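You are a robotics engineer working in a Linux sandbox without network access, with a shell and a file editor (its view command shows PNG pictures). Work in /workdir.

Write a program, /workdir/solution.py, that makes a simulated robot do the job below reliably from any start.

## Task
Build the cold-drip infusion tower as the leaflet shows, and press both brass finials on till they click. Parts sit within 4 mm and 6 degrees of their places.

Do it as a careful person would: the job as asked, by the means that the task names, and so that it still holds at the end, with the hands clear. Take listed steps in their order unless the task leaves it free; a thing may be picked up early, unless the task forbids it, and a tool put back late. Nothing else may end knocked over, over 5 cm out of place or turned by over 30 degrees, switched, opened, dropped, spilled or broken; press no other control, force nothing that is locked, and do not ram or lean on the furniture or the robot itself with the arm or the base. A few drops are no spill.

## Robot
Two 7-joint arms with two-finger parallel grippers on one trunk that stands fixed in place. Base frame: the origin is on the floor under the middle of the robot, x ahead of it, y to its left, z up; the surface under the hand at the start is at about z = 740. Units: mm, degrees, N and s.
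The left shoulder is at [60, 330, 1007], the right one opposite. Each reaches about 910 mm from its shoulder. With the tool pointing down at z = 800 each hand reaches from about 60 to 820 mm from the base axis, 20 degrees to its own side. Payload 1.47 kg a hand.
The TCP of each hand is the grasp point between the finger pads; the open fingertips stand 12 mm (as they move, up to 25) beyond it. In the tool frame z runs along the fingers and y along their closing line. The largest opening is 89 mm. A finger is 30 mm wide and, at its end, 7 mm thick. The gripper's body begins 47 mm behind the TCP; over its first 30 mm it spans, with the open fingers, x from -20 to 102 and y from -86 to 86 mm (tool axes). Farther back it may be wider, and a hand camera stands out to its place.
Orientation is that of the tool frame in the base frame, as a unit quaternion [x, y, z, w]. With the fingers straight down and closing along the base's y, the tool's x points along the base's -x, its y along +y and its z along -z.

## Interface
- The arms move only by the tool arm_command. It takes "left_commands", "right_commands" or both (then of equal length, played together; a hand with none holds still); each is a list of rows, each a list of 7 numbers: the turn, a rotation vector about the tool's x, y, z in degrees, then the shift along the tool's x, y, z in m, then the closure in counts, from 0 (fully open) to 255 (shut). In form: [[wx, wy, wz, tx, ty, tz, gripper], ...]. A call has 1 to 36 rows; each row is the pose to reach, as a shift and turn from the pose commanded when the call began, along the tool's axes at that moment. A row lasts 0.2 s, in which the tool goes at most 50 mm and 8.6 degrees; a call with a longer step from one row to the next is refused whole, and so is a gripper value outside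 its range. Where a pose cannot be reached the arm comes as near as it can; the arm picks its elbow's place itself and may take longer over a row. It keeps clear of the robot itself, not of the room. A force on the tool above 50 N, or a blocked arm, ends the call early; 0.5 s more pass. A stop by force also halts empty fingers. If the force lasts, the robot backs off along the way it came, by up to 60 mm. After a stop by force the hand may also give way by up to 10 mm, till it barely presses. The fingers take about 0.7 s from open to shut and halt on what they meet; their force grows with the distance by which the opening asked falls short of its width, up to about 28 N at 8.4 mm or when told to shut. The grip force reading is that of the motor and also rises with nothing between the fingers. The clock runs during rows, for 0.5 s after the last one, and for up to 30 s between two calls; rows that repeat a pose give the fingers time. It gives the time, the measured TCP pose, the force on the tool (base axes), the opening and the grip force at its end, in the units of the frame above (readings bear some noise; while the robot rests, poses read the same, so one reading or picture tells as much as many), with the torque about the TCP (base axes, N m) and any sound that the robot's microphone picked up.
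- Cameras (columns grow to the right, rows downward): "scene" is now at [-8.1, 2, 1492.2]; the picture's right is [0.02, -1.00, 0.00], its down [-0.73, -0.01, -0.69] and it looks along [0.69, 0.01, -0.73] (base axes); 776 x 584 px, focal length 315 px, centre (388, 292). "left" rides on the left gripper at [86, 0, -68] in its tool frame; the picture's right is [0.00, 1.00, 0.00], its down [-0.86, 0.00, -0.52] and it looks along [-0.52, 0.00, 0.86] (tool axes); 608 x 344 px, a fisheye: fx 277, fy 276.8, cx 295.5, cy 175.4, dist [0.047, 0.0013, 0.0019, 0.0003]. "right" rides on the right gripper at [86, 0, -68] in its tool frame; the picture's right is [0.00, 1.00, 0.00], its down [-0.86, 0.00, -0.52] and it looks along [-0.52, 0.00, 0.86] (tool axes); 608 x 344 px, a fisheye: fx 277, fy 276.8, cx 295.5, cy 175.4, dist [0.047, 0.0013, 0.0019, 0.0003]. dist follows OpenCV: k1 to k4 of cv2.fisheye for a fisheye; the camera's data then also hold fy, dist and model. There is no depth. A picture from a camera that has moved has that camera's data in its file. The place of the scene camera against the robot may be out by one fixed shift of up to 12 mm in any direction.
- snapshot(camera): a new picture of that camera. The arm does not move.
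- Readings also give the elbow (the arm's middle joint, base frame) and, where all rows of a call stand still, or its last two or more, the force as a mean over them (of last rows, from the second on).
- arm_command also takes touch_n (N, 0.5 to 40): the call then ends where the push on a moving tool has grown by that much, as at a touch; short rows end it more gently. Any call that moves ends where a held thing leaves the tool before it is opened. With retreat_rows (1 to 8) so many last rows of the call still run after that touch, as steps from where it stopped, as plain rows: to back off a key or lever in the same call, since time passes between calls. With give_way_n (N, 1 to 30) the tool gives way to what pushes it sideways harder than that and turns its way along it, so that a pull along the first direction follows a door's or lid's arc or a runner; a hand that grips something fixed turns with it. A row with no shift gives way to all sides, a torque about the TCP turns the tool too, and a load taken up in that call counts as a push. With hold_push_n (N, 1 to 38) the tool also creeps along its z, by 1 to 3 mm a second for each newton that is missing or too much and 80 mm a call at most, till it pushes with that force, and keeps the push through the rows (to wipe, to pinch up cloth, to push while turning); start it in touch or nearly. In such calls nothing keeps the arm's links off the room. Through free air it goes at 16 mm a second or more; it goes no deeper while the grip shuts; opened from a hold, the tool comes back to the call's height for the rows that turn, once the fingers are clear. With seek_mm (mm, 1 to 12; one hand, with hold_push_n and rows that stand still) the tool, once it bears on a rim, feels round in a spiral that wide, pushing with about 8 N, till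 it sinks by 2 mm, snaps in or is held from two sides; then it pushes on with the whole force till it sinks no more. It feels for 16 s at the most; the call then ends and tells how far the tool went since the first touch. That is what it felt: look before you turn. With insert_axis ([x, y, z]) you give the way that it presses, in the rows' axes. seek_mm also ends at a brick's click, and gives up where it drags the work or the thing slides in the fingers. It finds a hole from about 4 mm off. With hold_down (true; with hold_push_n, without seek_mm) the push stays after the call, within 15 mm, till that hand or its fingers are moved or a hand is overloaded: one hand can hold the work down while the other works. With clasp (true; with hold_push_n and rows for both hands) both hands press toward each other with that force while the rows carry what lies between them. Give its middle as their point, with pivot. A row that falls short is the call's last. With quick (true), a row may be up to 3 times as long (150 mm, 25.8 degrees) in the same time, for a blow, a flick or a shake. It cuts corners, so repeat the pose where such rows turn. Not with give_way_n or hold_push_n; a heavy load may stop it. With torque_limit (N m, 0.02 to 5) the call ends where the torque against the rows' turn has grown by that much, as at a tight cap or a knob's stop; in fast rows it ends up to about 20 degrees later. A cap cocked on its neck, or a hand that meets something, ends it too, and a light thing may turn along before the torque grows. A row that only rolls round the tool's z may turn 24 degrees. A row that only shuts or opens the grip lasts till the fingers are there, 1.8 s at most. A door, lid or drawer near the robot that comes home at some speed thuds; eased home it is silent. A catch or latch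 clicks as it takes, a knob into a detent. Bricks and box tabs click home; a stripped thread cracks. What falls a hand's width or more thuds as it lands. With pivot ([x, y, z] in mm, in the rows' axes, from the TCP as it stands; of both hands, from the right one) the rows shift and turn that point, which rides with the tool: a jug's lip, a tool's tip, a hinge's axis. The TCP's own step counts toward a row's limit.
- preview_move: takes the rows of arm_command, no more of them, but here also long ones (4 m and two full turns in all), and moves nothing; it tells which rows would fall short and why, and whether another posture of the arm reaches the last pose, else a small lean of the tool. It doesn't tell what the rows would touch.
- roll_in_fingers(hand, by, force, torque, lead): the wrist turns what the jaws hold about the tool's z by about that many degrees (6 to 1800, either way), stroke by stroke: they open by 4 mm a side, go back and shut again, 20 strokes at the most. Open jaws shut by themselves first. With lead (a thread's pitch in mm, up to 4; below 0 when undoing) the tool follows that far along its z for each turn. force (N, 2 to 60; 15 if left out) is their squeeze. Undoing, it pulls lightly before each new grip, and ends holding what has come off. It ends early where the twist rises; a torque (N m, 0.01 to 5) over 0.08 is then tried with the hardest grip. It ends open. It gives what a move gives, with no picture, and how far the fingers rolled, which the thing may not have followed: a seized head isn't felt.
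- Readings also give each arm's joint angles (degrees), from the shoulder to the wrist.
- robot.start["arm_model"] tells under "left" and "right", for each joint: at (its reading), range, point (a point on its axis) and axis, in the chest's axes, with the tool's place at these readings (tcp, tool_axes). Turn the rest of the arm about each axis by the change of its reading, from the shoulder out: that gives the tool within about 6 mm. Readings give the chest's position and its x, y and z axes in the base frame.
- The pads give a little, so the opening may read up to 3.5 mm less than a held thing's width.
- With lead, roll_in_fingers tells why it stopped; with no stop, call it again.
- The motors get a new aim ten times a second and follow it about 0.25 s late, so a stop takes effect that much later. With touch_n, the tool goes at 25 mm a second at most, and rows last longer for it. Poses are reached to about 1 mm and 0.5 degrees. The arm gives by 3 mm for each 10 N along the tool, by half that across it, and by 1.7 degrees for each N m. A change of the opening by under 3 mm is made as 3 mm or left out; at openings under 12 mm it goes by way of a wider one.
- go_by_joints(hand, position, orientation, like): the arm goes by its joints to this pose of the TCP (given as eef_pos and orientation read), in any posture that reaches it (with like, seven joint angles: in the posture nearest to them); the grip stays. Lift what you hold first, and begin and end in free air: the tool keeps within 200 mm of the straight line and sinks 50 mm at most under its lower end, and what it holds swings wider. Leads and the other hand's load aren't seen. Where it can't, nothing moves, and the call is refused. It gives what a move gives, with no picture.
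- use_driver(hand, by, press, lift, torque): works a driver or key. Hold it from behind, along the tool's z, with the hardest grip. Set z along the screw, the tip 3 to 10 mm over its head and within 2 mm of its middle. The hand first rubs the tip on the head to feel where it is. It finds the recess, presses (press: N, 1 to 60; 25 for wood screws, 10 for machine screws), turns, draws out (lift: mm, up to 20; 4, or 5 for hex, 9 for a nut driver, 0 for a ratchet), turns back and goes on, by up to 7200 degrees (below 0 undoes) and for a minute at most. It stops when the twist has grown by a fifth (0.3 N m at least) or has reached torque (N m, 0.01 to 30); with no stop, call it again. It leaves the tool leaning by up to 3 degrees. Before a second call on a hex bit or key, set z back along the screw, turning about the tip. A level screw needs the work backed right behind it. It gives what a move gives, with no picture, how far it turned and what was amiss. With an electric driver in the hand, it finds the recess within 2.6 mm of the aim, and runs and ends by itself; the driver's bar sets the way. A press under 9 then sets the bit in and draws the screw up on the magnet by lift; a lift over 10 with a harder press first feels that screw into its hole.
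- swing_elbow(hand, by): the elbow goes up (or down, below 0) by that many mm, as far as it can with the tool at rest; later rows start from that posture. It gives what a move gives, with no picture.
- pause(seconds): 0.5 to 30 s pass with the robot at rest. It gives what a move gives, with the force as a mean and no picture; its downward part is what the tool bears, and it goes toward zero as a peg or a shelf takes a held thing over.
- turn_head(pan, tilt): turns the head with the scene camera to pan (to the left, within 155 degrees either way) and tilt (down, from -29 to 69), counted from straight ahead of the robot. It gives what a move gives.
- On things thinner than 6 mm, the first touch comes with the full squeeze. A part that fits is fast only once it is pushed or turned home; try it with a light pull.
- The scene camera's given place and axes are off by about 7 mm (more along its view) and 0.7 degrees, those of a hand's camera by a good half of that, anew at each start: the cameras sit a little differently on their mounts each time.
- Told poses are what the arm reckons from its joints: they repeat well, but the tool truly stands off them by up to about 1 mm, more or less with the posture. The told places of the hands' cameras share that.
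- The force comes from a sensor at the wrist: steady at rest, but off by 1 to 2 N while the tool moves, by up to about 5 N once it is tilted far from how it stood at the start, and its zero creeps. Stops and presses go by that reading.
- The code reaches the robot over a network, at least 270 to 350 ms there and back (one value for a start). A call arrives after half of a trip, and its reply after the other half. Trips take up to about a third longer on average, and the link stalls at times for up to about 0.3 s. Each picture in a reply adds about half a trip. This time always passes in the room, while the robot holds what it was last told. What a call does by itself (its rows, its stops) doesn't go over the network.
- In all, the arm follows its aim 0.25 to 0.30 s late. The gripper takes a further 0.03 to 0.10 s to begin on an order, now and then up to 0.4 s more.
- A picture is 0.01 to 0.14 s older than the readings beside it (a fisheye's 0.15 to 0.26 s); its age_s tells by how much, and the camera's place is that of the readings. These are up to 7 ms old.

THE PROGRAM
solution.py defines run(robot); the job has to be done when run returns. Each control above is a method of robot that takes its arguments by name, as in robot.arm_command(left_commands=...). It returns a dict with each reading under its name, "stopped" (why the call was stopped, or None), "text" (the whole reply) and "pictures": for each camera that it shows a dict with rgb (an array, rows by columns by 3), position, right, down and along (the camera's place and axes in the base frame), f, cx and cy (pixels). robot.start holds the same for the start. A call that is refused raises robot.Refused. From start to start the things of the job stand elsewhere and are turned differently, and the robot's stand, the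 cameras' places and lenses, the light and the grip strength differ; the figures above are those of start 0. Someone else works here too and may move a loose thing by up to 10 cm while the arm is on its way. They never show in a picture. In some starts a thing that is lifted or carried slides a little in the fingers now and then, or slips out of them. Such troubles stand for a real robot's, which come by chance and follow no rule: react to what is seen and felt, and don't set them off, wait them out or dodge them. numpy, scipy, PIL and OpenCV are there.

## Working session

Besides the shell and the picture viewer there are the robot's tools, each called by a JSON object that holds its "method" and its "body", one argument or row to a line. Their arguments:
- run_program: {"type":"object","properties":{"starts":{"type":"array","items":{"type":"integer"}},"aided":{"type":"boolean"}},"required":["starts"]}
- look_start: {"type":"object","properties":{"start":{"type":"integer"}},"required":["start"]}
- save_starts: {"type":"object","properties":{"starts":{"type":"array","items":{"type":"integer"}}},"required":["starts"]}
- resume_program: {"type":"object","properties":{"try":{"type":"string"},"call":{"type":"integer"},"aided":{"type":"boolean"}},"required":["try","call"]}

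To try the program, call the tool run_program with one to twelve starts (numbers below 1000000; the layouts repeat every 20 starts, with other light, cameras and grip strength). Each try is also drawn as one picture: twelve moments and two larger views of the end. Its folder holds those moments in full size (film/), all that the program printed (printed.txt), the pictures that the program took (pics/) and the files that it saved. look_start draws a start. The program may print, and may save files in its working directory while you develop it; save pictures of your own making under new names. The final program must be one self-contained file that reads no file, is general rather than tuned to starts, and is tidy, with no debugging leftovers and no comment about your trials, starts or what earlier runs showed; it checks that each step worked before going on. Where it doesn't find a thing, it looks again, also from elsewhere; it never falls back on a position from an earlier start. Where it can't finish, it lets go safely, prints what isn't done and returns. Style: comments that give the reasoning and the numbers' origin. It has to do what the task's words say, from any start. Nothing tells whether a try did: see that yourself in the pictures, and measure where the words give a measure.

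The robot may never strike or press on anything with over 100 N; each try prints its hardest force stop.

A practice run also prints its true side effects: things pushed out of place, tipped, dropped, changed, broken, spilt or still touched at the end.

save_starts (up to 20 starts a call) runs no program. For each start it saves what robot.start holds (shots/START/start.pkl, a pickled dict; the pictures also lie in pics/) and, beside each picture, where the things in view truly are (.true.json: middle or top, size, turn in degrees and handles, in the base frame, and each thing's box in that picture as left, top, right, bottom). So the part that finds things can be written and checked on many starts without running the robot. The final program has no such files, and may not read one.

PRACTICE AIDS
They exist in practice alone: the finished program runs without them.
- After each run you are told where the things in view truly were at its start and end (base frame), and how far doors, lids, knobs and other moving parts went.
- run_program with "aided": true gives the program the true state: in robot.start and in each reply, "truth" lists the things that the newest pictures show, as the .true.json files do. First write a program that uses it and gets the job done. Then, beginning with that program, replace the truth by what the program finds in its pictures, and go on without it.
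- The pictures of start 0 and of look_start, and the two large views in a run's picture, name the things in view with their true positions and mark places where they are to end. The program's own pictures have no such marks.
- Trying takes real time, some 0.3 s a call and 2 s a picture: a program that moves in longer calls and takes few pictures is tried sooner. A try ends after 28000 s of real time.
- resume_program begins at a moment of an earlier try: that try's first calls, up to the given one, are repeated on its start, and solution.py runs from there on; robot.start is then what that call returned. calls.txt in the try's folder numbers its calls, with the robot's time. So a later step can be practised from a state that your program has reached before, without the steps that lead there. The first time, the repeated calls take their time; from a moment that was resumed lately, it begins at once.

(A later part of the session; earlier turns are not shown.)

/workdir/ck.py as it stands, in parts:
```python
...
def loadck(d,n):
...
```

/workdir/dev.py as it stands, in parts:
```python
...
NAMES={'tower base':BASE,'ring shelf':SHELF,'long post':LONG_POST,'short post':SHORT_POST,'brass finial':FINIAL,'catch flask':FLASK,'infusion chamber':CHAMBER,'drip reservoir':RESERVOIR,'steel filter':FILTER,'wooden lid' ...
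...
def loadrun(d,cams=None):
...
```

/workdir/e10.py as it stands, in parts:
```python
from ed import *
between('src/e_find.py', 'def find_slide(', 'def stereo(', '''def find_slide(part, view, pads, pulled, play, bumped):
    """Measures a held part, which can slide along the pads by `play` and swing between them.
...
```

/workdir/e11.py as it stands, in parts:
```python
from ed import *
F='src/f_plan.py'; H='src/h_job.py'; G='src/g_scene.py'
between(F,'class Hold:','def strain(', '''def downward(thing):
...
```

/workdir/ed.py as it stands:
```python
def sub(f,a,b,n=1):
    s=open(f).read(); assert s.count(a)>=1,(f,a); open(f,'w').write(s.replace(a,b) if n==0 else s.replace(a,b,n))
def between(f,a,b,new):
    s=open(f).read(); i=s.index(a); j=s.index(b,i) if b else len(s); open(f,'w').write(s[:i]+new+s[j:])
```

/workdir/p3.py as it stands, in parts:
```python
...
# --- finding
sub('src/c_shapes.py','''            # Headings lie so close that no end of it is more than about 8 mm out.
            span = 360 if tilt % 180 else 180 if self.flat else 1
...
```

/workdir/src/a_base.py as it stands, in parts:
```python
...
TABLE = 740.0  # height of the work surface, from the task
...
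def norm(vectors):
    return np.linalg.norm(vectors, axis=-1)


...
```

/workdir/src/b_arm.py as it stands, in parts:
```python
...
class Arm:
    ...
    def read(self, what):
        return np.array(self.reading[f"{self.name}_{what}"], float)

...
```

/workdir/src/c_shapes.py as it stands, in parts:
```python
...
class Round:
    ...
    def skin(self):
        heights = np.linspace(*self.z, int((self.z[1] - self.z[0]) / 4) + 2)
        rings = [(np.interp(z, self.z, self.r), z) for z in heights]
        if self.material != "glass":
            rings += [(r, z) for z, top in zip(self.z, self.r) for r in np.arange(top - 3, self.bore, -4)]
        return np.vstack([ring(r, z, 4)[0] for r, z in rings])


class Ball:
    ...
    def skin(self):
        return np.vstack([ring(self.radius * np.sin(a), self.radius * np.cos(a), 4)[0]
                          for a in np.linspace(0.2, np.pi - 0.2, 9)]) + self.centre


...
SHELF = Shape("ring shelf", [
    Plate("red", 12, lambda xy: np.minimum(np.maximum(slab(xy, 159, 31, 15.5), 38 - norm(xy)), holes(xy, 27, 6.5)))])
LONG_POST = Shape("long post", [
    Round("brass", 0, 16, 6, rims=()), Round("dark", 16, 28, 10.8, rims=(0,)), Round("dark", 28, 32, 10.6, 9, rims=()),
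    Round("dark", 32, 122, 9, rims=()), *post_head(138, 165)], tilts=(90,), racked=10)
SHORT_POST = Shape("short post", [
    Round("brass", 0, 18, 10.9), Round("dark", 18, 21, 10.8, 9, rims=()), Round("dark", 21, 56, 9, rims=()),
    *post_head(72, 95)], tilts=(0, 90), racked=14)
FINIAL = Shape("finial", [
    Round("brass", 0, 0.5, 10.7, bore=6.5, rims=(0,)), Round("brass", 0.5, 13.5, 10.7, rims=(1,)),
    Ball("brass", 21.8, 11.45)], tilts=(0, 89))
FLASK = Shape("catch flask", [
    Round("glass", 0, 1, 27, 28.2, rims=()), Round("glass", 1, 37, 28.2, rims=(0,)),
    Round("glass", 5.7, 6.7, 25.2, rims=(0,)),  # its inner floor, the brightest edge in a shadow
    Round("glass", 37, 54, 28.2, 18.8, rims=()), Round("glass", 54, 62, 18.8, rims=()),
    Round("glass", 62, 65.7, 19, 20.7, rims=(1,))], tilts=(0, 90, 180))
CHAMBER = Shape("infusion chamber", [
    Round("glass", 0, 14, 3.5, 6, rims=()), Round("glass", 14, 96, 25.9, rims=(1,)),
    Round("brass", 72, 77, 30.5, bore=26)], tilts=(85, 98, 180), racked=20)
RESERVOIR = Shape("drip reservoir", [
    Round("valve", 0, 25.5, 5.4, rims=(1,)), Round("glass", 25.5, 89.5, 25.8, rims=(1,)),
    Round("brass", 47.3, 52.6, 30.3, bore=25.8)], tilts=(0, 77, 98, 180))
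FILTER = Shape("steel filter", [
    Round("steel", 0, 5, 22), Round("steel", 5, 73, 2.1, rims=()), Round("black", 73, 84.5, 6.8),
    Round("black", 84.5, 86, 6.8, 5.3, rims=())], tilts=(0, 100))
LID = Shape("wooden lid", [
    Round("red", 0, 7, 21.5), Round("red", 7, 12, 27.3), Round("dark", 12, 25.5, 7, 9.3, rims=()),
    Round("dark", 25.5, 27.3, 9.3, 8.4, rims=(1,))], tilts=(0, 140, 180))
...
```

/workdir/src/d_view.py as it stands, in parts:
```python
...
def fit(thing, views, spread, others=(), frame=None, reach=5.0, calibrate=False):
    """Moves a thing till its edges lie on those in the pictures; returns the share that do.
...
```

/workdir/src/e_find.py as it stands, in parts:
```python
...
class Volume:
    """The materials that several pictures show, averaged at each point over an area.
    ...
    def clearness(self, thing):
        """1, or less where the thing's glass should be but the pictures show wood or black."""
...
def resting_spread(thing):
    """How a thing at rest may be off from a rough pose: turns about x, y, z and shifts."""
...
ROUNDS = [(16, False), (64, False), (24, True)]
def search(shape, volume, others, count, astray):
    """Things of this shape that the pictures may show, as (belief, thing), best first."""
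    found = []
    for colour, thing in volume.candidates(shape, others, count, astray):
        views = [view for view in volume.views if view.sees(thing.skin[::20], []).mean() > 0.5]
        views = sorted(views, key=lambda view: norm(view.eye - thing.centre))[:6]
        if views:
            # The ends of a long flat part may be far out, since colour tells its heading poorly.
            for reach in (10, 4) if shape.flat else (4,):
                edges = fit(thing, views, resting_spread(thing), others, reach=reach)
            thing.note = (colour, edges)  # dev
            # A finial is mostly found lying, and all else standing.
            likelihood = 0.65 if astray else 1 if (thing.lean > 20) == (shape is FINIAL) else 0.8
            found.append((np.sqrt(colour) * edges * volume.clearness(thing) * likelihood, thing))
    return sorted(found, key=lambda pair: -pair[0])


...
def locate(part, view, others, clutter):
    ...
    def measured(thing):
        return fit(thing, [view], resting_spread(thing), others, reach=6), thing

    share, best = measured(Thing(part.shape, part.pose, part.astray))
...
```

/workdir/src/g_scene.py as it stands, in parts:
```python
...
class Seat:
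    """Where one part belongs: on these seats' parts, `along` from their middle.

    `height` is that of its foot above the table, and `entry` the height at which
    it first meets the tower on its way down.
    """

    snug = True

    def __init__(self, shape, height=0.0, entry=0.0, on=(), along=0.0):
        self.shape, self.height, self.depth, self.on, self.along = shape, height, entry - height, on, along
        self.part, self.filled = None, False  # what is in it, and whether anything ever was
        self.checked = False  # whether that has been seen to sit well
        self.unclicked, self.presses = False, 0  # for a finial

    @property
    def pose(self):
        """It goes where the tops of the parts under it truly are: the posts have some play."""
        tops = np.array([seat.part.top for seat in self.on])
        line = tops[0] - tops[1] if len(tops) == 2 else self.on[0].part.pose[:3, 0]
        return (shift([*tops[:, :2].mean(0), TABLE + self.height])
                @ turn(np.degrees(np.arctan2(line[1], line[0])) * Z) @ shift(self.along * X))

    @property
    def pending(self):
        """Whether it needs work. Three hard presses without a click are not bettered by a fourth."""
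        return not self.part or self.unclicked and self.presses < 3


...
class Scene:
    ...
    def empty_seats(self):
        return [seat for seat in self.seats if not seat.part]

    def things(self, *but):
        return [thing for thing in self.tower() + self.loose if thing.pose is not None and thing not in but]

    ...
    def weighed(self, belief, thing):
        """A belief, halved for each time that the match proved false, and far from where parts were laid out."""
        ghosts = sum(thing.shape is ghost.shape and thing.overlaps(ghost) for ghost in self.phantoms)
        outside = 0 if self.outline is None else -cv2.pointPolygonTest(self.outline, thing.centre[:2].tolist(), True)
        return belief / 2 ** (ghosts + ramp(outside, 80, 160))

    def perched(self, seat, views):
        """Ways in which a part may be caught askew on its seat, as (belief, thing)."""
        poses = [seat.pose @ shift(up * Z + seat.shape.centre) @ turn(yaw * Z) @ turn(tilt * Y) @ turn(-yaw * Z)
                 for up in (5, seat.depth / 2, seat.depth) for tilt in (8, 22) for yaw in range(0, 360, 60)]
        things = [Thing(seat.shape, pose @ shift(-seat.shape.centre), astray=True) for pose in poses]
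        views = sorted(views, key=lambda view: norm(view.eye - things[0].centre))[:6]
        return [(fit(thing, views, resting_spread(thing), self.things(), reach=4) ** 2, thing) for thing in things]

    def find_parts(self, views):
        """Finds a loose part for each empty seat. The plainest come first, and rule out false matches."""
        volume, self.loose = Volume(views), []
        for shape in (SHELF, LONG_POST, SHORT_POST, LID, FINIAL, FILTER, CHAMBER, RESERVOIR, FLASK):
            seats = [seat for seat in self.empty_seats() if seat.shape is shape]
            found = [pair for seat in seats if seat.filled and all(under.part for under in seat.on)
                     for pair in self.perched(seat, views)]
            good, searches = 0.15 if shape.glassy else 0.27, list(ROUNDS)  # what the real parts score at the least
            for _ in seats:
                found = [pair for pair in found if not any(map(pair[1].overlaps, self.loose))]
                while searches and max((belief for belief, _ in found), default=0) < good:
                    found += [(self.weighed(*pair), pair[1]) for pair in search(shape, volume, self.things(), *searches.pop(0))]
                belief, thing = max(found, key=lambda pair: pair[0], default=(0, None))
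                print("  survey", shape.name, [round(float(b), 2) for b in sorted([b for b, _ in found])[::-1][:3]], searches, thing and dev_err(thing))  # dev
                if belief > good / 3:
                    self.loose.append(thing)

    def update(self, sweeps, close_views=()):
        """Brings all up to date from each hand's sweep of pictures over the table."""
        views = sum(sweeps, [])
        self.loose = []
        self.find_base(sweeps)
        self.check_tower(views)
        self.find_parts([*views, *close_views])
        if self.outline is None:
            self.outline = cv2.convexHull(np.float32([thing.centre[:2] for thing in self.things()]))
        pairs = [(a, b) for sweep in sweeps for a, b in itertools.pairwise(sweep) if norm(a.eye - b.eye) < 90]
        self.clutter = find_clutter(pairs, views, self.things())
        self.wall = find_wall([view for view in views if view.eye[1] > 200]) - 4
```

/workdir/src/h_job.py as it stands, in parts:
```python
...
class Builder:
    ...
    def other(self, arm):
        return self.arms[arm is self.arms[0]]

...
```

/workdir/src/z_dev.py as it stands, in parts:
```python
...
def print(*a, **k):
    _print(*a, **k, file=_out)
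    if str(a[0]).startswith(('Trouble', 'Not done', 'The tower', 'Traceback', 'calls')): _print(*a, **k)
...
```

```bash
cd /workdir && cat src/z_dev.py dev.py ck.py ed.py mk.sh; ls; ls runs/033_start245 | head -50
```

```text
# ---- development harness (not part of the final file)
import pickle as _pk, traceback as _tb, time as _tm
class _Log:
    def __init__(s, robot):
        s._r = robot; s.start = robot.start; s.Refused = robot.Refused; s.calls = []; s.truth = {}
    def __getattr__(s, name):
        def call(**kw):
            try:
                out = getattr(s._r, name)(**kw)
            except s._r.Refused as e:
                s.calls.append((name, kw, 'REFUSED ' + str(e))); print('  [refused]', name, e); raise
            o = dict(out); o['pictures'] = {c: {k: v for k, v in p.items() if k != 'rgb'} for c, p in out.get('pictures', {}).items()}
            s.calls.append((name, kw, o)); _DEV['n'] = len(s.calls)
            for t in out.get('truth') or []: _DEV['truth'].append(dict(t, n=len(s.calls)))
            return out
        return call
_DEV = {'n': 0, 'truth': []}
_print = print; _out = open('dev.txt', 'w', buffering=1)
def print(*a, **k):
    _print(*a, **k, file=_out)
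    if str(a[0]).startswith(('Trouble', 'Not done', 'The tower', 'Traceback', 'calls')): _print(*a, **k)
_NAMES = {'base': 'tower base', 'finial': 'brass finial'}
def dev_err(th):
    """estimate minus truth (newest picture that shows such a thing near)"""
    if th.pose is None: return 'LOST'
    c = [t for t in _DEV['truth'] if t['name'] == _NAMES.get(th.shape.name, th.shape.name)]
    if not c: return ''
    near = [t for t in c if norm(th.centre - t['centre']) < 30]
    t = max(near, key=lambda t: t['n']) if near else min(c, key=lambda t: norm(th.centre - t['centre']))
    s = f"err{(th.centre - t['centre']).round(1)} lean {th.lean:.1f}/{t['tilt']}"
    if th.shape.flat: s += f" dyaw {(np.degrees(np.arctan2(th.pose[1, 0], th.pose[0, 0])) - t['yaw'] + 90) % 180 - 90:.1f}"
    return s + ('' if t['n'] >= _DEV['n'] - 1 else ' (old)')
def dev_text(arm):
    return [l for l in arm.reading['text'].split('\n') if not l.startswith(('left_', 'right_', 'chest', 'head', 'clock', 'stops so', 'left joints', 'right joints')) and 'changed by as much' not in l]
def dev_tip(b, arm, seat):
    return ''
import os as _os
class _P(_pk.Pickler):
    def persistent_id(s, o):
        if isinstance(o, _Log): return 'robot'
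        if isinstance(o, (Shape, type)):
            for k, v in globals().items():
                if v is o and (isinstance(o, Shape) or o.__module__ == Shape.__module__): return k
class _U(_pk.Unpickler):
    def persistent_load(s, k): return s.robot if k == 'robot' else globals()[k]
def dev_checkpoint(b, sure):
    keep = [a.reading for a in b.arms]
    for a in b.arms: a.reading = None
    _P(open(f'ck_{_DEV["n"] + _DEV.get("base", 0):04d}.pkl', 'wb')).dump((b, sure))
    for a, r in zip(b.arms, keep): a.reading = r
_run = run
def run(robot):
    np.set_printoptions(precision=1, suppress=True, linewidth=200)
    log = _Log(robot); t = _tm.process_time()
    try:
        if robot.start['clock'] > 1:
            f = open('/workdir/resume.txt').read().strip(); u = _U(open(f, 'rb')); u.robot = log; b, sure = u.load()
            _DEV['base'] = int(f[-8:-4]); b.__dict__.setdefault('early_moves', 0)
            for a in b.arms: a.reading = robot.start
            if sure:
                real = b.survey
                def once(closely): del b.survey
                b.survey = once; ck = dev_checkpoint
                globals()['dev_checkpoint'] = lambda b, s: ck(b, s) if 'survey' not in b.__dict__ else 0
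            if 'experiment' in globals(): experiment(b)
            else: b.build(); b.finish()
        else:
            _run(log)
    except Exception:
        print(_tb.format_exc())
    finally:
        st = {k: v for k, v in robot.start.items() if k != 'pictures'}
        _pk.dump((st, log.calls), open('log.pkl', 'wb'))
        print('calls', len(log.calls), 'cpu', round(_tm.process_time() - t))

# practice of the recovery: the program itself lets one part fall over, once (only while /workdir/drop.txt exists)
if _os.path.exists('/workdir/drop.txt'):
    for _k, _name in enumerate(open('/workdir/drop.txt').read().split()):
        try: _os.mkdir(f'/workdir/v/drop_{_k}'); break
        except FileExistsError: pass
    _target, _place = globals()[_name], Builder.place
    def place(b, arm, seat):
        part = arm.load
        if part.shape is _target and seat.on and 'dropped' not in _DEV:
            _DEV['dropped'] = 1; rng = np.random.default_rng(int(abs(arm.pose[0, 3]) * 100))
            load = apply(arm.grip, part.shape.skin[::5]); sp = np.vstack([hand_spheres(arm.hold.approach), np.column_stack([load, np.full(len(load), 2)])])
            for _ in range(60):
                goal = shift(32 * turn(rng.uniform(0, 360) * Z)[:3, 0]) @ arm.pose @ turn(rng.choice([-1, 1]) * (8 if part.shape.height > 100 else 20) * Y)
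                if b.room(arm).hand_gaps(goal[None], sp)[0] > 4 and arm.solve(goal[None], arm.joints)[1][0]: break
            arm.line(goal); arm.load = part.pose = None
            arm.set_width(arm.hold.approach + 10); arm.line(shift(40 * Z) @ arm.pose)
            raise Trouble('practice: let the ' + part.shape.name + ' fall')
        _place(b, arm, seat)
        if seat.on and part.shape is _target and not any(s.shape is _target for s in b.scene.empty_seats()):
            print('Trouble: none, practice part is in'); raise ZeroDivisionError
    Builder.place = place
import pickle,sys,time,glob,json,os
exec(''.join(open(f).read() for f in sorted(glob.glob('src/[a-y]_*.py'))))
dev_err=dev_text=dev_tip=dev_checkpoint=lambda *a:''; _DEV={'n':0}
from geo import save,plane
np.set_printoptions(precision=2,suppress=True,linewidth=200)
NAMES={'tower base':BASE,'ring shelf':SHELF,'long post':LONG_POST,'short post':SHORT_POST,'brass finial':FINIAL,'catch flask':FLASK,'infusion chamber':CHAMBER,'drip reservoir':RESERVOIR,'steel filter':FILTER,'wooden lid':LID}
def tthing(t):
    sh=NAMES[t['name']]; R=turn(t['yaw']*Z)
    if t['tilt']>30: R=upright_along(np.array([np.sin(np.radians(t['tilt']))*np.cos(np.radians(t['yaw']-90)),np.sin(np.radians(t['tilt']))*np.sin(np.radians(t['yaw']-90)),np.cos(np.radians(t['tilt']))]))
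    T=shift(t['centre'])@R@shift(-sh.centre)
    if t['tilt']<3: T[2,3]=t['foot_top_z'][0]
    return Thing(sh,T)
def truth(s):
    from tools_truth import things
    return [tthing(t) for t in things(s%20) if t['name'] in NAMES]
def loadrun(d,cams=None):
    st,calls=pickle.load(open(d+'/log.pkl','rb')); cams=cams or {h:Camera() for h in SIDE}; last=dict(st); V=[]; files=iter(sorted(glob.glob(d+'/pics/*.png'))[-max(1,sum(n=='snapshot' for n,_,_ in calls)):])
    for i,(n,kw,o) in enumerate(calls):
        if isinstance(o,str): continue
        if n!='snapshot': last=o; continue
        h=kw['camera']; f=next(files)
        if h=='scene': continue
        p=dict(o['pictures'][h]); p['rgb']=cv2.imread(f)[...,::-1].copy()
        T=shift(last[h+'_eef_pos']); T[:3,:3]=Rotation.from_quat(last[h+'_orientation']).as_matrix()
        v=View(p,cams[h],T,last[h+"_width"]); v.width=last[h+"_width"]; v.hand=h; v.n=i+1; v.truth=o.get('truth'); V.append(v)
    return V,cams
def oldview(f,cam,width=89):
    h,p=list(pickle.load(open(f,'rb'))['pictures'].items())[0]
    C=shift(p['position']); C[:3,:3]=np.column_stack([p['right'],p['down'],p['along']])
    M=shift([86.5,0,-68]); M[:3,:3]=np.column_stack([[0,1,0],[-.8558,0,-.5173],[-.5173,0,.8558]])
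    v=View(p,cam,C@inverse(M),width); v.hand=h; return v
def draw(v,things,k=1,crop=None,others=(),gamma=.75):
    im=(255*(v.picture['rgb']/255.)**gamma).astype('u1'); x0=y0=0
    if crop:
        c=v.project(things[0].centre[None])[0]; r=crop if crop>1 else int(things[0].shape.size*290/norm(things[0].centre-v.eye))+6
        x0,y0=int(c[0])-r,int(c[1])-r; im=cv2.warpAffine(im,np.array([[1.,0,-x0],[0,1,-y0]]),(2*r,2*r))
        if k>20: k=k/(2*r)
    im=cv2.resize(im,None,fx=k,fy=k,interpolation=cv2.INTER_CUBIC)
    if not crop:
        for c in cv2.findContours(v.clear,cv2.RETR_LIST,cv2.CHAIN_APPROX_SIMPLE)[0]: cv2.polylines(im,[(c*k).astype('i4')],True,(0,0,255))
    for t in things:
        p,tn=v.model_edges(t,[o for o in [*things,*others] if o is not t])
        if not len(p): continue
        P=apply(t.pose,p); w=v.find_edges(P,tn@t.pose[:3,:3].T,1)[2]
        for u,ww in zip((v.project(P)-[x0,y0]+.5)*k-.5,w): cv2.circle(im,tuple(int(round(a)) for a in u),1 if k>2.5 else 0,(0,255,0) if ww>.4 else (255,0,255),-1)
    return im
def calrun(d):
    """views of a run with calibrated cameras"""
    V,cams=loadrun(d); f=d+'/cal.pkl'
    if os.path.exists(f):
        for h,(c,k) in pickle.load(open(f,'rb')).items(): cams[h].correction=c; cams[h].cast=k
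        return V,cams
    own={h:[v for v in V[:14] if v.hand==h] for h in SIDE}
    for o in own.values(): learn_cast(o)
    base=search(BASE,Volume(V[:14]),[],3)[0][1]
    for o in own.values(): fit(base,o,[0,0,5,10,10,0],reach=6,calibrate=True)
    pickle.dump({h:(c.correction,c.cast) for h,c in cams.items()},open(f,'wb'))
    return V,cams
def vtruth(v,shape=None):
    return [tthing(t) for t in v.truth if t['name'] in NAMES and shape in (None,NAMES[t['name']])]
def sheet(ims,cols,name='v/a.png'):
    h=max(i.shape[0] for i in ims); w=max(i.shape[1] for i in ims)
    ims=[cv2.copyMakeBorder(i,0,h-i.shape[0],0,w-i.shape[1],0) for i in ims]
    ims+= [ims[0]*0]*(-len(ims)%cols)
    cv2.imwrite(name,np.vstack([np.hstack(ims[i:i+cols]) for i in range(0,len(ims),cols)])[...,::-1])
exec(open('dev.py').read())
class R:
    Refused=Exception
def loadck(d,n):
    st,calls=pickle.load(open(d+'/log.pkl','rb')); r=R(); r.start=st
    class U(pickle.Unpickler):
        def persistent_load(s,k): return r if k=='robot' else globals()[k]
    b,sure=U(open(f'{d}/ck_{n:04d}.pkl','rb')).load()
    last=[o for nm,kw,o in calls[:n] if nm!='snapshot' and not isinstance(o,str)][-1]
    for a in b.arms: a.reading=last
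    b.__dict__.setdefault('early_moves',0)
    return b
def sub(f,a,b,n=1):
    s=open(f).read(); assert s.count(a)>=1,(f,a); open(f,'w').write(s.replace(a,b) if n==0 else s.replace(a,b,n))
def between(f,a,b,new):
    s=open(f).read(); i=s.index(a); j=s.index(b,i) if b else len(s); open(f,'w').write(s[:i]+new+s[j:])
#!/bin/bash
# mk.sh -> dev build ; mk.sh final -> clean build
cd /workdir
if [ "$1" = final ]; then cat src/[a-y]_*.py | grep -v '# dev$' | cat -s > solution.py
else cat src/[a-z]_*.py > solution.py; fi
python3 -m py_compile solution.py && wc -l solution.py
__pycache__
ck.py
cl.py
dev.py
drift.py
e10.py
e11.py
ed.py
ex1.py
ex2.py
ex3.py
ex4.py
ex5.py
ex6.py
ex7.py
ex8.py
exp0.py
exp1.py
geo.py
held.py
kin0.py
lib0.py
mk.sh
moves.py
new_slide.py
o1.txt
o2.txt
o3.txt
o4.txt
old
p1.py
p2.py
p3.py
p4.py
p5.py
p6.py
pics
prof.py
resume.txt
runs
shots
slides.py
solution.py
src
start0
t1.py
t10.py
t11.py
t12.py
t13.py
t14.py
t15.py
t16.py
t17.py
t18.py
t19.py
t2.py
t20.py
t21.py
t22.py
t23.py
t24.py
t25.py
t26.py
t27.py
t28.py
t29.py
t3.py
t30.py
t31.py
t32.py
t33.py
t34.py
t35.py
t36.py
t37.py
t38.py
t39.py
t4.py
t40.py
t41.py
t42.py
t43.py
t44.py
t45.py
t46.py
t47.py
t48.py
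t49.py
t5.py
t50.py
t51.py
t52.py
t53.py
t54.py
t55.py
t56.py
t57.py
t58.py
t59.py
t6.py
t60.py
t61.py
t62.py
t63.py
t64.py
t65.py
t66.py
t67.py
t68.py
t69.py
t7.py
t70.py
t71.py
t72.py
t73.py
t74.py
t75.py
t76.py
t77.py
t78.py
t8.py
t9.py
tools_truth.py
und.py
v
calls.txt
ck_0000.pkl
ck_0046.pkl
ck_0064.pkl
ck_0081.pkl
ck_0099.pkl
ck_0117.pkl
ck_0129.pkl
ck_0182.pkl
dev.txt
film
film.png
log.pkl
pics
printed.txt
solution.py
```

```bash
cd /workdir && for s in 244 245 254; do echo == $s; awk '/practice/{f=1} f' runs/033_start$s/dev.txt | grep -v "^   \(on\|base\|held\|over\|down\|set\|vessel\)" | cut -c1-190 | head -34; done
```

```text
== 244
Trouble: practice: let the long post fall.
  base [np.float64(0.7834199301565835), np.float64(0.7958703637527735)] err[-0.1  0.3 -0. ] lean 0.0/0 dyaw 0.4
  survey ring shelf [0.77, 0.74, 0.12] [(64, False), (24, True)] err[ 0.4  0.4 -0. ] lean 0.0/0 dyaw 0.5
  survey ring shelf [0.74, 0.09, 0.06] [(64, False), (24, True)] err[-0.3  1.   0. ] lean 0.0/0 dyaw 0.0
  survey long post [0.56, 0.18, 0.14] [(64, False), (24, True)] err[0.4 1.4 0.5] lean 0.3/0
  survey long post [0.18, 0.18, 0.15] [] err[0.5 0.7 0.3] lean 89.9/90
  survey short post [0.5, 0.48, 0.13] [(64, False), (24, True)] err[0.5 0.5 0.5] lean 0.1/0
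  survey short post [0.48, 0.13, 0.13] [(64, False), (24, True)] err[0.2 0.7 0.5] lean 0.1/0
  survey wooden lid [0.62, 0.26, 0.21] [(64, False), (24, True)] err[0.5 0.5 0.6] lean 0.1/0
  survey finial [0.56, 0.56, 0.5] [(64, False), (24, True)] err[0.2 0.1 0.1] lean 88.6/89
  survey finial [0.5, 0.5, 0.37] [(64, False), (24, True)] err[ 1.1 -0.3  0.2] lean 88.9/89
  survey steel filter [0.5, 0.09, 0.07] [(64, False), (24, True)] err[ 1.  -0.3  0. ] lean 0.3/0
  survey infusion chamber [0.36, 0.05, 0.05] [(64, False), (24, True)] err[0.8 0.6 0. ] lean 0.2/0
  survey drip reservoir [0.3, 0.04, 0.04] [(64, False), (24, True)] err[1.2 0.4 0.7] lean 0.3/0
PICK long post left 31.0 [0 0] 131 42.0 [-12.  22.  10.  92.  -4.  66.  -1.] call 91
   look 0.84 moved [-0.4 -0.6  0. ] False err[-0.   0.8  0.5] lean 0.5/0
   near 0.85 moved [ 0.1 -0.4  0. ] err[0.1 0.4 0.5] lean 0.5/0 False
   grip 21.6 [ 0.2  0.1  0.1 -0.4 -0.6 -1.5]
PLACE 16.0 315 [14. 27. 10. 88. -5. 65.  0.] call 100
    route left 2 short [0.0, 0.0] ends [25.  12.3] tried 25
SPOT inf inf [[  0.    0.    1. ]
 [527.2  53.9 750. ]]
Trouble: no grasp brings the long post to its place.
  base [np.float64(0.6856633032598218), np.float64(0.7239552227946416)] err[0.2 0.2 0. ] lean 0.0/0 dyaw 0.4
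  survey ring shelf [0.74, 0.7, 0.1] [(64, False), (24, True)] err[0.4 0.5 0. ] lean 0.0/0 dyaw 0.6
  survey ring shelf [0.7, 0.08, 0.08] [(64, False), (24, True)] err[-0.3  1.3  0. ] lean 0.0/0 dyaw -0.1
  survey long post [0.18, 0.18, 0.13] [] err[-10.9 -99.    0.5] lean 1.3/0 (old)
  survey short post [0.48, 0.11, 0.08] [(64, False), (24, True)] err[0.3 0.5 0.5] lean 0.1/0
  survey short post [0.12, 0.11, 0.11] [] err[-231.4 -426.5  -15.2] lean 15.1/0 (old)
  survey wooden lid [0.56, 0.28, 0.2] [(64, False), (24, True)] err[0.6 0.2 0.7] lean 0.1/0
  survey finial [0.56, 0.54, 0.39] [(64, False), (24, True)] err[0.8 0.1 0.2] lean 88.6/89
  survey finial [0.1, 0.1, 0.1] [] err[ 194.3 -369.5    0.3] lean 89.1/89 (old)
  survey steel filter [0.51, 0.05, 0.05] [(64, False), (24, True)] err[ 1.  -0.3  0. ] lean 0.2/0
  survey infusion chamber [0.38, 0.06, 0.05] [(64, False), (24, True)] err[ 0.8  0.3 -0. ] lean 0.3/0
== 245
Trouble: practice: let the infusion chamber fall.
    route left 2 short [0.0, 0.2] ends [25.  15.1] tried 19
  base [np.float64(0.5484329581107849), np.float64(0.5327288454533228)] err[-0.7 -0.5 -0. ] lean 0.0/0 dyaw 0.3
  survey ring shelf [0.72, 0.09, 0.06] [(64, False), (24, True)] err[ 0.1 -0.3 -0. ] lean 0.0/0 dyaw 0.3
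  survey short post [0.49, 0.45, 0.09] [(64, False), (24, True)] err[ 0.  -0.4  0.5] lean 0.4/0
  survey short post [0.45, 0.09, 0.08] [(64, False), (24, True)] err[-0.4 -0.6  0.5] lean 0.3/0
  survey wooden lid [0.52, 0.19, 0.19] [(64, False), (24, True)] err[0.7 0.4 0.7] lean 0.2/0
  survey finial [0.41, 0.41, 0.41] [(64, False), (24, True)] err[-0.7 -0.2  0.3] lean 88.6/89
  survey finial [0.41, 0.4, 0.4] [(64, False), (24, True)] err[0.  0.1 0.4] lean 88.7/89
  survey steel filter [0.39, 0.05, 0.04] [(64, False), (24, True)] err[ 1. -0.  0.] lean 0.2/0
  survey infusion chamber [0.22, 0.11, 0.1] [] err[-212.6  -50.     9.5] lean 178.1/0 (old)
  survey drip reservoir [0.05, 0.05, 0.04] [] err[319.7   3.6   0.7] lean 0.1/0 (old)
SPOT inf 169.19052240692608 [[  0.5   0.9   0.1]
 [336.1  78.6 764.6]]
PICK infusion chamber left 100.0 [330 135] 40 72.0 [39. 47. 10. 73. 39. 74. 67.] call 162
    route left 2 short [0.0, 0.0] ends [25. 25.] tried 21
   look 0.45 moved [ 0.3  0.8 -1.6] True err[-212.3  -49.2    7.9] lean 179.6/0 (old)
   near 0.41 moved [0.6 0.3 0. ] err[-211.8  -48.9    7.9] lean 179.7/0 (old) False
   grip 51.5 [-0.1 -0.1 -0.5 -0.2 -0.3  0.8]
PLACE 34.0 45 [ 52.  26.  10. 118. -37.  83. 139.] call 173
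   put [5.6 8.2 7.1] err[-188.4  331.2  -32.2] lean 102.8/0 (old)
PICK infusion chamber right 157.0 [-0. 90.] 88 72.0 [50. 47. 10. 69. -7. 78.  3.] call 182
   look 0.48 moved [-0.1 -0.9  0.2] False err[-188.5  330.4  -32. ] lean 102.7/0 (old)
   near 0.48 moved [0.2 0.  0.2] err[-188.3  330.4  -31.8] lean 102.8/0 (old) False
   grip 51.5 [-0.   0.5  0.8  0.5  0.3 -0.4]
PLACE 96.0 255 [ 59.   7.  10. 134. -96.  88. 141.] call 192
    route right 2 short [0.0, 0.0] ends [25. 21.] tried 11
Trouble: none, practice part is in
    route right 2 short [0.0, 0.0] ends [25. 25.] tried 13
Not done: steel filter, short post, short post, ring shelf, finial, finial, drip reservoir, wooden lid.
Traceback (most recent call last):
  File "solution.py", line 2000, in run
    _run(log)
    ~~~~^^^^^
== 254
Trouble: practice: let the infusion chamber fall.
    route left 2 short [0.0, 0.0] ends [25.  11.2] tried 33
  base [np.float64(0.5864363603103842), np.float64(0.5473546693129816)] err[ 0.2 -0.2 -0. ] lean 0.0/0 dyaw -0.2
  survey ring shelf [0.73, 0.09, 0.06] [(64, False), (24, True)] err[-0.2  0.7  0. ] lean 0.0/0 dyaw -0.0
  survey short post [0.48, 0.45, 0.1] [(64, False), (24, True)] err[-0.4 -0.2  0.5] lean 0.2/0
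  survey short post [0.45, 0.1, 0.09] [(64, False), (24, True)] err[-0.  -0.3  0.5] lean 0.1/0
  survey wooden lid [0.51, 0.2, 0.17] [(64, False), (24, True)] err[1.  0.6 0.6] lean 0.3/0
  survey finial [0.53, 0.45, 0.44] [(64, False), (24, True)] err[0.2 0.9 0.3] lean 88.5/89
  survey finial [0.42, 0.41, 0.32] [(64, False), (24, True)] err[1.  0.5 0.1] lean 88.7/89
  survey steel filter [0.41, 0.04, 0.04] [(64, False), (24, True)] err[ 1.  -0.5  0. ] lean 0.2/0
  survey infusion chamber [0.2, 0.15, 0.1] [] err[-219.2  -15.4    8.8] lean 178.8/0 (old)
  survey drip reservoir [0.06, 0.06, 0.05] [] err[255.3 -95.3   0.7] lean 0.3/0 (old)
SPOT inf 166.8555434211002 [[  0.9   0.5   0.1]
 [518.6 196.1 764.6]]
PICK infusion chamber right 95.0 [ 30 135] 40 72.0 [  5.  51.  10.  61.   8. 111.  20.] call 142
   look 0.45 moved [-0.2  0.2 -0.1] True err[-219.4  -15.2    8.7] lean 179.8/0 (old)
SPOT inf 166.8555434211002 [[  0.9   0.5   0.1]
 [518.6 196.1 764.6]]
PICK infusion chamber right 98.0 [ 45 135] 40 72.0 [  4.  50.  10.  63.   9. 110.  22.] call 145
   look 0.45 moved [-0.2 -0.2  0.1] True err[-219.7  -15.5    8.9] lean 179.5/0 (old)
   near 0.48 moved [ 1.2 -0.4  0.2] err[-218.5  -15.9    9.1] lean 179.7/0 (old) False
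   grip 51.6 [-0.9 -0.1 -0.7 -0.3  0.   1.6]
PLACE 42.0 300 [ 46.  42.  10.  95. -98.  34.  99.] call 153
    route right 2 short [0.0, 0.0] ends [25. 25.] tried 27
   put [4.6 9.5 7. ] err[-142.4  389.5  -32.3] lean 102.8/0 (old)
PICK infusion chamber left 155.0 [-0. 90.] 88 72.0 [-3. 35. 10. 90.  1. 67. 32.] call 162
   look 0.48 moved [-1.8  0.5  0.4] False err[-144.1  390.   -31.8] lean 103.0/0 (old)
   near 0.53 moved [0.6 0.2 0.6] err[-143.6  390.2  -31.2] lean 103.2/0 (old) False
   grip 51.6 [-0.   0.4  0.1 -0.5  0.5 -0.6]
PLACE 76.0 285 [ 57.  22.  10. 111. -86.  94. 133.] call 173
    route left 2 short [0.0, 0.0] ends [25.  20.9] tried 19
Trouble: none, practice part is in
Not done: steel filter, short post, short post, ring shelf, finial, finial, drip reservoir, wooden lid.
Traceback (most recent call last):
```

```bash
cd /workdir && for s in 249 251; do echo == $s; awk '/practice/{f=1} f' runs/033_start$s/dev.txt | grep "short post\|Trouble\|look\|SPOT" | grep -v "^   set" | cut -c1-190 | head -30; done; cat t76.py; ls runs/033_start24[459]/ck* runs/033_start25[14]/ck* | tr '\n' ' ' | sed 's/runs.033_start//g'
```

```text
== 249
Trouble: practice: let the short post fall.
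  survey short post [0.45, 0.33, 0.21] [(64, False), (24, True)] err[ 0.4 -1.4  0.5] lean 0.1/0
  survey short post [0.33, 0.21, 0.12] [(64, False), (24, True)] err[-0.3 -0.6 -0.2] lean 89.7/89
PICK short post left 34.0 [345   0] 62 42.0 [  7.  21.  10. 105.  -4.  55.   4.] call 176
   look 0.66 moved [ 0.8  0.7 -0. ] False err[ 1.2 -0.7  0.5] lean 0.6/0
SPOT inf inf [[  0.    0.    1. ]
Trouble: no grasp brings the short post to its place.
  survey short post [0.15, 0.15, 0.13] [] err[-0.9 -0.6 -0.3] lean 89.2/89
SPOT inf inf [[  0.    0.    1. ]
Trouble: no grasp brings the short post to its place.
  survey short post [0.08, 0.08, 0.08] [] err[-0.4 -0.8 -0.2] lean 89.5/89
  survey short post [0.08, 0.08, 0.08] [] err[ 108.9 -628.8 -197.2] lean 88.7/1 (old)
Trouble: no short post is to be seen.
  survey short post [0.08, 0.08, 0.08] [] err[-0.5 -0.8 -0.1] lean 89.6/89
Trouble: the left arm did not arrive.
  survey short post [0.08, 0.08, 0.08] [] err[-215.4 -223.8 -196.1] lean 90.0/0 (old)
  survey short post [0.08, 0.08, 0.08] [] err[ 163.3 -629.4 -197.1] lean 89.5/1 (old)
Trouble: no short post is to be seen.
Not done: short post, ring shelf, finial, finial, drip reservoir, wooden lid.
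== 251
Trouble: practice: let the short post fall.
  survey short post [0.45, 0.27, 0.08] [(64, False), (24, True)] err[-1.1 -0.   0.5] lean 0.2/0
  survey short post [0.27, 0.27, 0.26] [] err[  2.3   0.1 -11.5] lean 0.1/0
PICK short post left 41.0 [285   0] 62 42.0 [  1.  44.  10.  67.  -7.  69. -65.] call 179
   look 0.58 moved [ 0.4 -0.2 -0. ] False err[-0.7 -0.2  0.5] lean 0.1/0
PICK short post left 38.0 [285   0] 62 42.0 [ -3.  41.  10.  73.  -7.  67. -67.] call 196
   look 0.82 moved [-36.4  94.  -45.7] True err[-44.1  77.2 -45.2] lean 134.1/0 (old)
SPOT 674.6452088912729 671.9538889274786 [[   0.2   -1.     0. ]
PICK short post left 652.0 [  7. 110.] 35 34 [-22.  33.  10.  98.  25.  49.  82.] call 200
   look 0.51 moved [131.2 -56.1  -5. ] False err[-8.9  6.1 -0.2] lean 92.4/89
SPOT 392.05778818385375 342.9118276048866 [[   0.2   -1.     0. ]
PICK short post left 323.0 [ -0. 105.] 35 34 [  1.  61.  10.  49. -22.  67.  72.] call 203
   look 0.66 moved [ 8.4 -6.7 -0.6] False err[-0.5 -0.6 -0.8] lean 90.0/89
SPOT inf inf [[  0.    0.    1. ]
Trouble: no grasp brings the short post to its place.
  survey short post [0.18, 0.18, 0.15] [] err[-1.4 -0.8 -0.4] lean 89.2/89
SPOT inf inf [[  0.    0.    1. ]
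Trouble: no grasp brings the short post to its place.
  survey short post [0.09, 0.09, 0.08] [] err[-1.1 -0.3 -0.3] lean 89.2/89
  survey short post [0.09, 0.09, 0.07] [] err[-1.2 -0.2 -0.8] lean 89.2/89
Trouble: no short post is to be seen.
  survey short post [0.09, 0.09, 0.08] [] err[-1.1 -0.4 -0.4] lean 89.5/89
  survey short post [0.09, 0.09, 0.07] [] err[-1.1 -0.3 -0.5] lean 89.4/89
SPOT inf inf [[  0.    0.    1. ]
Trouble: no grasp brings the short post to its place.
  survey short post [0.08, 0.08, 0.08] [] err[ -83.  -162.1 -160.5] lean 0.2/1 (old)
  survey short post [0.08, 0.08, 0.08] [] err[-493.8  225.1  -25.5] lean 0.0/0 (old)
Trouble: no short post is to be seen.
Not done: short post, ring shelf, finial, finial, drip reservoir, wooden lid.
# the whole planner on the fallen parts that have no direct plan
exec(open('ck.py').read())
import collections,io,contextlib
B=pickle.load(open(f'v/lying{sys.argv[1]}.pkl','rb')); by=collections.defaultdict(list)
for x in B: by[x[2]].append(x)
for name,L in by.items():
  if len(sys.argv)>2 and not any(a in name for a in sys.argv[2:]): continue
  for d,n,_,pose in L[::max(1,len(L)//5)][:5]:
    b=loadck(d,n); seat=next(s for s in b.scene.seats if s.pending)
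    p=[p for p in b.scene.loose if p.shape.name==name and p.pose is not None][0]; p.pose=pose
    b.scene.loose=[q for q in b.scene.loose if q is p or q.shape is not p.shape]
    t=time.time()
    pk=np.inf
    for arm,hold in itertools.product(b.arms,holds_for(p)):
        sp=hand_spheres(hold.approach); g=np.array([hold.grasp(p.pose,*a) for a in hold.choices(p)])
        c=rate_moves(b.planned_room(arm,b.scene,p),np.array([pick_chain(p.pose@x) for x in g]),hold.approach)[1]
        c[(p.shape.depth(apply(g,sp[:,:3]))+sp[:,3]).max(1)>0]=np.inf; pk=min(pk,c.min())
    try:
        with contextlib.redirect_stdout(io.StringIO()): pl=b.plan(seat)
        r=f'{pl.cost:.0f} {pl.part.shape.name if pl.part is not p else ""} {"seat" if pl.goal is seat else "spot lean %.0f"%angle(pl.goal.pose[:3,2],Z)} {np.round(pl.choice)} h{pl.hold.height}'
    except Trouble as e: r='NONE'
    print(d[-3:],name,p.centre.round(),round(p.lean),'pick only',round(pk,0),'->',r,f'{time.time()-t:.0f}s',flush=True)
244/ck_0000.pkl 244/ck_0046.pkl 244/ck_0059.pkl 244/ck_0108.pkl 244/ck_0142.pkl 244/ck_0146.pkl 244/ck_0182.pkl 244/ck_0185.pkl 244/ck_0188.pkl 244/ck_0191.pkl 244/ck_0222.pkl 245/ck_0000.pkl 245/ck_0046.pkl 245/ck_0064.pkl 245/ck_0081.pkl 245/ck_0099.pkl 245/ck_0117.pkl 245/ck_0129.pkl 245/ck_0182.pkl 249/ck_0000.pkl 249/ck_0046.pkl 249/ck_0063.pkl 249/ck_0080.pkl 249/ck_0098.pkl 249/ck_0115.pkl 249/ck_0131.pkl 249/ck_0143.pkl 249/ck_0193.pkl 249/ck_0224.pkl 249/ck_0297.pkl 249/ck_0347.pkl 251/ck_0000.pkl 251/ck_0048.pkl 251/ck_0065.pkl 251/ck_0082.pkl 251/ck_0099.pkl 251/ck_0116.pkl 251/ck_0134.pkl 251/ck_0146.pkl 251/ck_0196.pkl 251/ck_0200.pkl 251/ck_0203.pkl 251/ck_0206.pkl 251/ck_0238.pkl 251/ck_0309.pkl 251/ck_0379.pkl 254/ck_0000.pkl 254/ck_0046.pkl 254/ck_0063.pkl 254/ck_0080.pkl 254/ck_0097.pkl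 254/ck_0109.pkl 254/ck_0145.pkl 254/ck_0162.pkl 
```

```bash
cd /workdir && awk '/no grasp/{f=1} f' runs/033_start244/dev.txt | grep -v "survey\|route\|base" | cut -c1-170 | head -24; cat t9.py | head -40
```

```text
Trouble: no grasp brings the long post to its place.
   set long post 0.72 [-0.1 -0.1 -0.1  0.4 -0.1  0.3] err[0.2 0.2 0.8] lean 0.1/0
SPOT 504.9946203613398 237.63447747578542 [[ -0.9   0.3   0. ]
 [695.5 -45.6 751.1]]
PICK finial right 218.0 [180. -70.] 21.8 43.0 [-23.  24.  10. 112. -34.  43.  95.] call 139
   look 0.55 moved [-100.4    8.9    0.1] False err[  93.9 -360.7    0.4] lean 89.8/89 (old)
SPOT inf inf [[  0.    0.    1. ]
 [646.9  99.1 986. ]]
PICK long post left 33.0 [345   0] 131 42.0 [-2. 19. 10. 97. -4. 64. -6.] call 142
   look 0.26 moved [ 1.5 -0.3  0. ] False err[ -9.4 -99.3   0.5] lean 1.9/0 (old)
Trouble: the long post is not where it was seen.
   set long post 0.76 [ 0.  -0.1  0.   0.5  0.   0.1] err[ 0.4 -0.   0.6] lean 0.1/0
PICK long post left 32.0 [0 0] 131 42.0 [-8. 20. 10. 94. -3. 65.  3.] call 178
   look 0.52 moved [ -5.6  -0.6 -58.4] True err[-10.5 -48.8 -57.9] lean 7.3/0 (old)
PICK long post left 42.0 [300   0] 131 42.0 [ -7.  31.  10.  86.  -5.  70. -71.] call 182
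   look 0.44 moved [ 3.9  4.6 -6.1] True err[ -6.7 -44.3 -64. ] lean 4.4/0 (old)
PICK long post left 40.0 [300   0] 131 42.0 [ -6.  26.  10.  96.  -9.  61. -61.] call 185
   look 0.46 moved [-1.7  1.8 -1.6] True err[ -8.4 -42.5 -65.6] lean 5.3/0 (old)
PICK long post left 41.0 [285   0] 131 42.0 [ -5.  27.  10.  96. -10.  61. -64.] call 188
   look 0.28 moved [  1.1  -0.4 -11.7] True err[ -7.3 -42.9 -77.3] lean 5.7/0 (old)
Trouble: the long post is not where it was seen.
   set long post 0.74 [ 0.  -0.2  0.1  0.9  0.2 -0.1] err[0.5 0.4 0.4] lean 0.2/0
SPOT inf inf [[  0.    0.    1. ]
 [527.   54.1 750. ]]
__name__='x'
exec(open('t19.py').read())
for n in [int(a) for a in sys.argv[1:] if a.isdigit()] or range(20):
    b,S=setup(n); t0=time.time(); out=[]; S.outline=cv2.convexHull(np.float32([t.centre[:2] for t in S.things()]))
    for seat in S.seats[1:]:
        while seat.shape is LONG_POST:
            p=b.plan_ahead()
            if not p: break
            p.part.pose=p.goal.pose; out.append(f'[{p.arm.name[0]}{p.cost:.0f}/{p.choice[1]:.0f} {time.time()-t0:.0f}s]')
        parts=[p for p in S.loose if p.shape is seat.shape]
        if not parts: out.append('?'); p=Thing(seat.shape)
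        else:
            c,a,p,h,an,po,_=b.best_plan(S,seat,parts); out.append(f'{a.name[0]}{c:.0f}/{an[1]}'); S.loose.remove(p)
        p.pose=seat.pose; seat.part=p
    print(n,round(time.time()-t0),' '.join(out),flush=True)
```

```bash
cd /workdir && cp -r src old/src_ctx11 && cat > e12.py <<'EOF'
from ed import *
between('src/g_scene.py','    def find_parts(self, views):','    def update(self, sweeps','''    def find_parts(self, views):
        """Finds a loose part for each empty seat. The plainest come first, and rule out false matches."""
        volume, self.loose = Volume(views), []
        wanted = [seat.shape for seat in self.empty_seats()]
        found = [pair for seat in self.empty_seats() if seat.filled and all(under.part for under in seat.on)
                 for pair in self.perched(seat, views)]

        def claim(least):
            # Real parts score 0.27 at the least, and those of glass 0.15.
            rated = [(belief / (0.15 if thing.shape.glassy else 0.27), thing) for belief, thing in found]
            for rating, thing in sorted(rated, key=lambda pair: -pair[0]):
                if rating > least and thing.shape in wanted and not any(map(thing.overlaps, self.loose)):
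                    print("  survey", thing.shape.name, round(float(rating), 2), [round(float(r), 2) for r in sorted([r for r, t in rated if t.shape is thing.shape])[::-1][:3]], len(found), dev_err(thing))  # dev
                    wanted.remove(thing.shape)
                    self.loose.append(thing)

        # The chamber and the reservoir look so alike that they are weighed against each other.
        kinds = [SHELF], [LONG_POST], [SHORT_POST], [LID], [FINIAL], [FILTER], [CHAMBER, RESERVOIR], [FLASK]
        for effort, shapes in itertools.product(ROUNDS, kinds):
            found += [(self.weighed(belief, thing), thing) for shape in shapes if shape in wanted
                      for belief, thing in search(shape, volume, self.things(), *effort)]
            claim(1)
        claim(1 / 3)

''')
sub('src/c_shapes.py','''    @property
    def lean(self):''','''    @property
    def sunk(self):
        """Whether it lies deeper in the table than a picture can be out."""
        return self.skin[:, 2].min() < TABLE - 10

    @property
    def lean(self):''')
sub('src/e_find.py','''            found.append((np.sqrt(colour) * edges * volume.clearness(thing) * likelihood, thing))
''','''            if not thing.sunk:
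                found.append((np.sqrt(colour) * edges * volume.clearness(thing) * likelihood, thing))
''')
sub('src/e_find.py','''        return fit(thing, [view], resting_spread(thing), others, reach=6), thing
''','''        return fit(thing, [view], resting_spread(thing), others, reach=6) * (not thing.sunk), thing
''')
EOF
python3 e12.py && cat > t79.py <<'EOF'
# redo a survey's find_parts offline: t79.py RUNDIR ck_after
exec(open('ck.py').read())
d,n=sys.argv[1],int(sys.argv[2]); b=loadck(d,n); V,_=loadrun(d,b.cameras)
lo=int(sys.argv[3]); views=[v for v in V if lo<v.n<=int(sys.argv[4]) and v.width>85]
print(d,len(views),[v.n for v in views])
T={}
for v in V:
    if v.n<=views[-1].n and v.n>=views[0].n:
        for t in v.truth or []: T[t['name'],tuple(np.round(np.array(t['centre'])/5))]=t
def dev_err(th):
    c=[t for t in T.values() if NAMES.get(t['name']) is th.shape]
    if not c: return 'none seen'
    t=min(c,key=lambda t:norm(th.centre-t['centre'])); return f"err {(th.centre-t['centre']).round(1)} lean {th.lean:.0f}/{t['tilt']}"
S=b.scene
if len(sys.argv)>5:
    for s in S.seats:
        if s.shape.name==sys.argv[5]: s.part=None; s.filled=False
S.phantoms=[]
t=time.time(); S.find_parts(views); print('time',round(time.time()-t))
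EOF
grep -n "snapshot" runs/033_start245/calls.txt | awk '{print $1}' | tr '\n' ' ' | cut -c1-900; head -3 runs/033_start245/calls.txt
```

```text
3:3 5:5 7:7 9:9 11:11 13:13 15:15 18:18 20:20 22:22 24:24 26:26 28:28 30:30 33:33 35:35 38:38 41:41 46:46 50:50 52:52 55:55 58:58 64:64 68:68 70:70 73:73 76:76 81:81 85:85 87:87 90:90 94:94 99:99 104:104 106:106 109:109 112:112 117:117 121:121 123:123 126:126 135:135 137:137 139:139 141:141 143:143 145:145 147:147 150:150 152:152 154:154 156:156 158:158 160:160 162:162 168:168 170:170 173:173 176:176 182:182 187:187 189:189 192:192 195:195 200:200 
1 3.7 s go_by_joints
2 5.2 s go_by_joints
3 5.6 s snapshot
```

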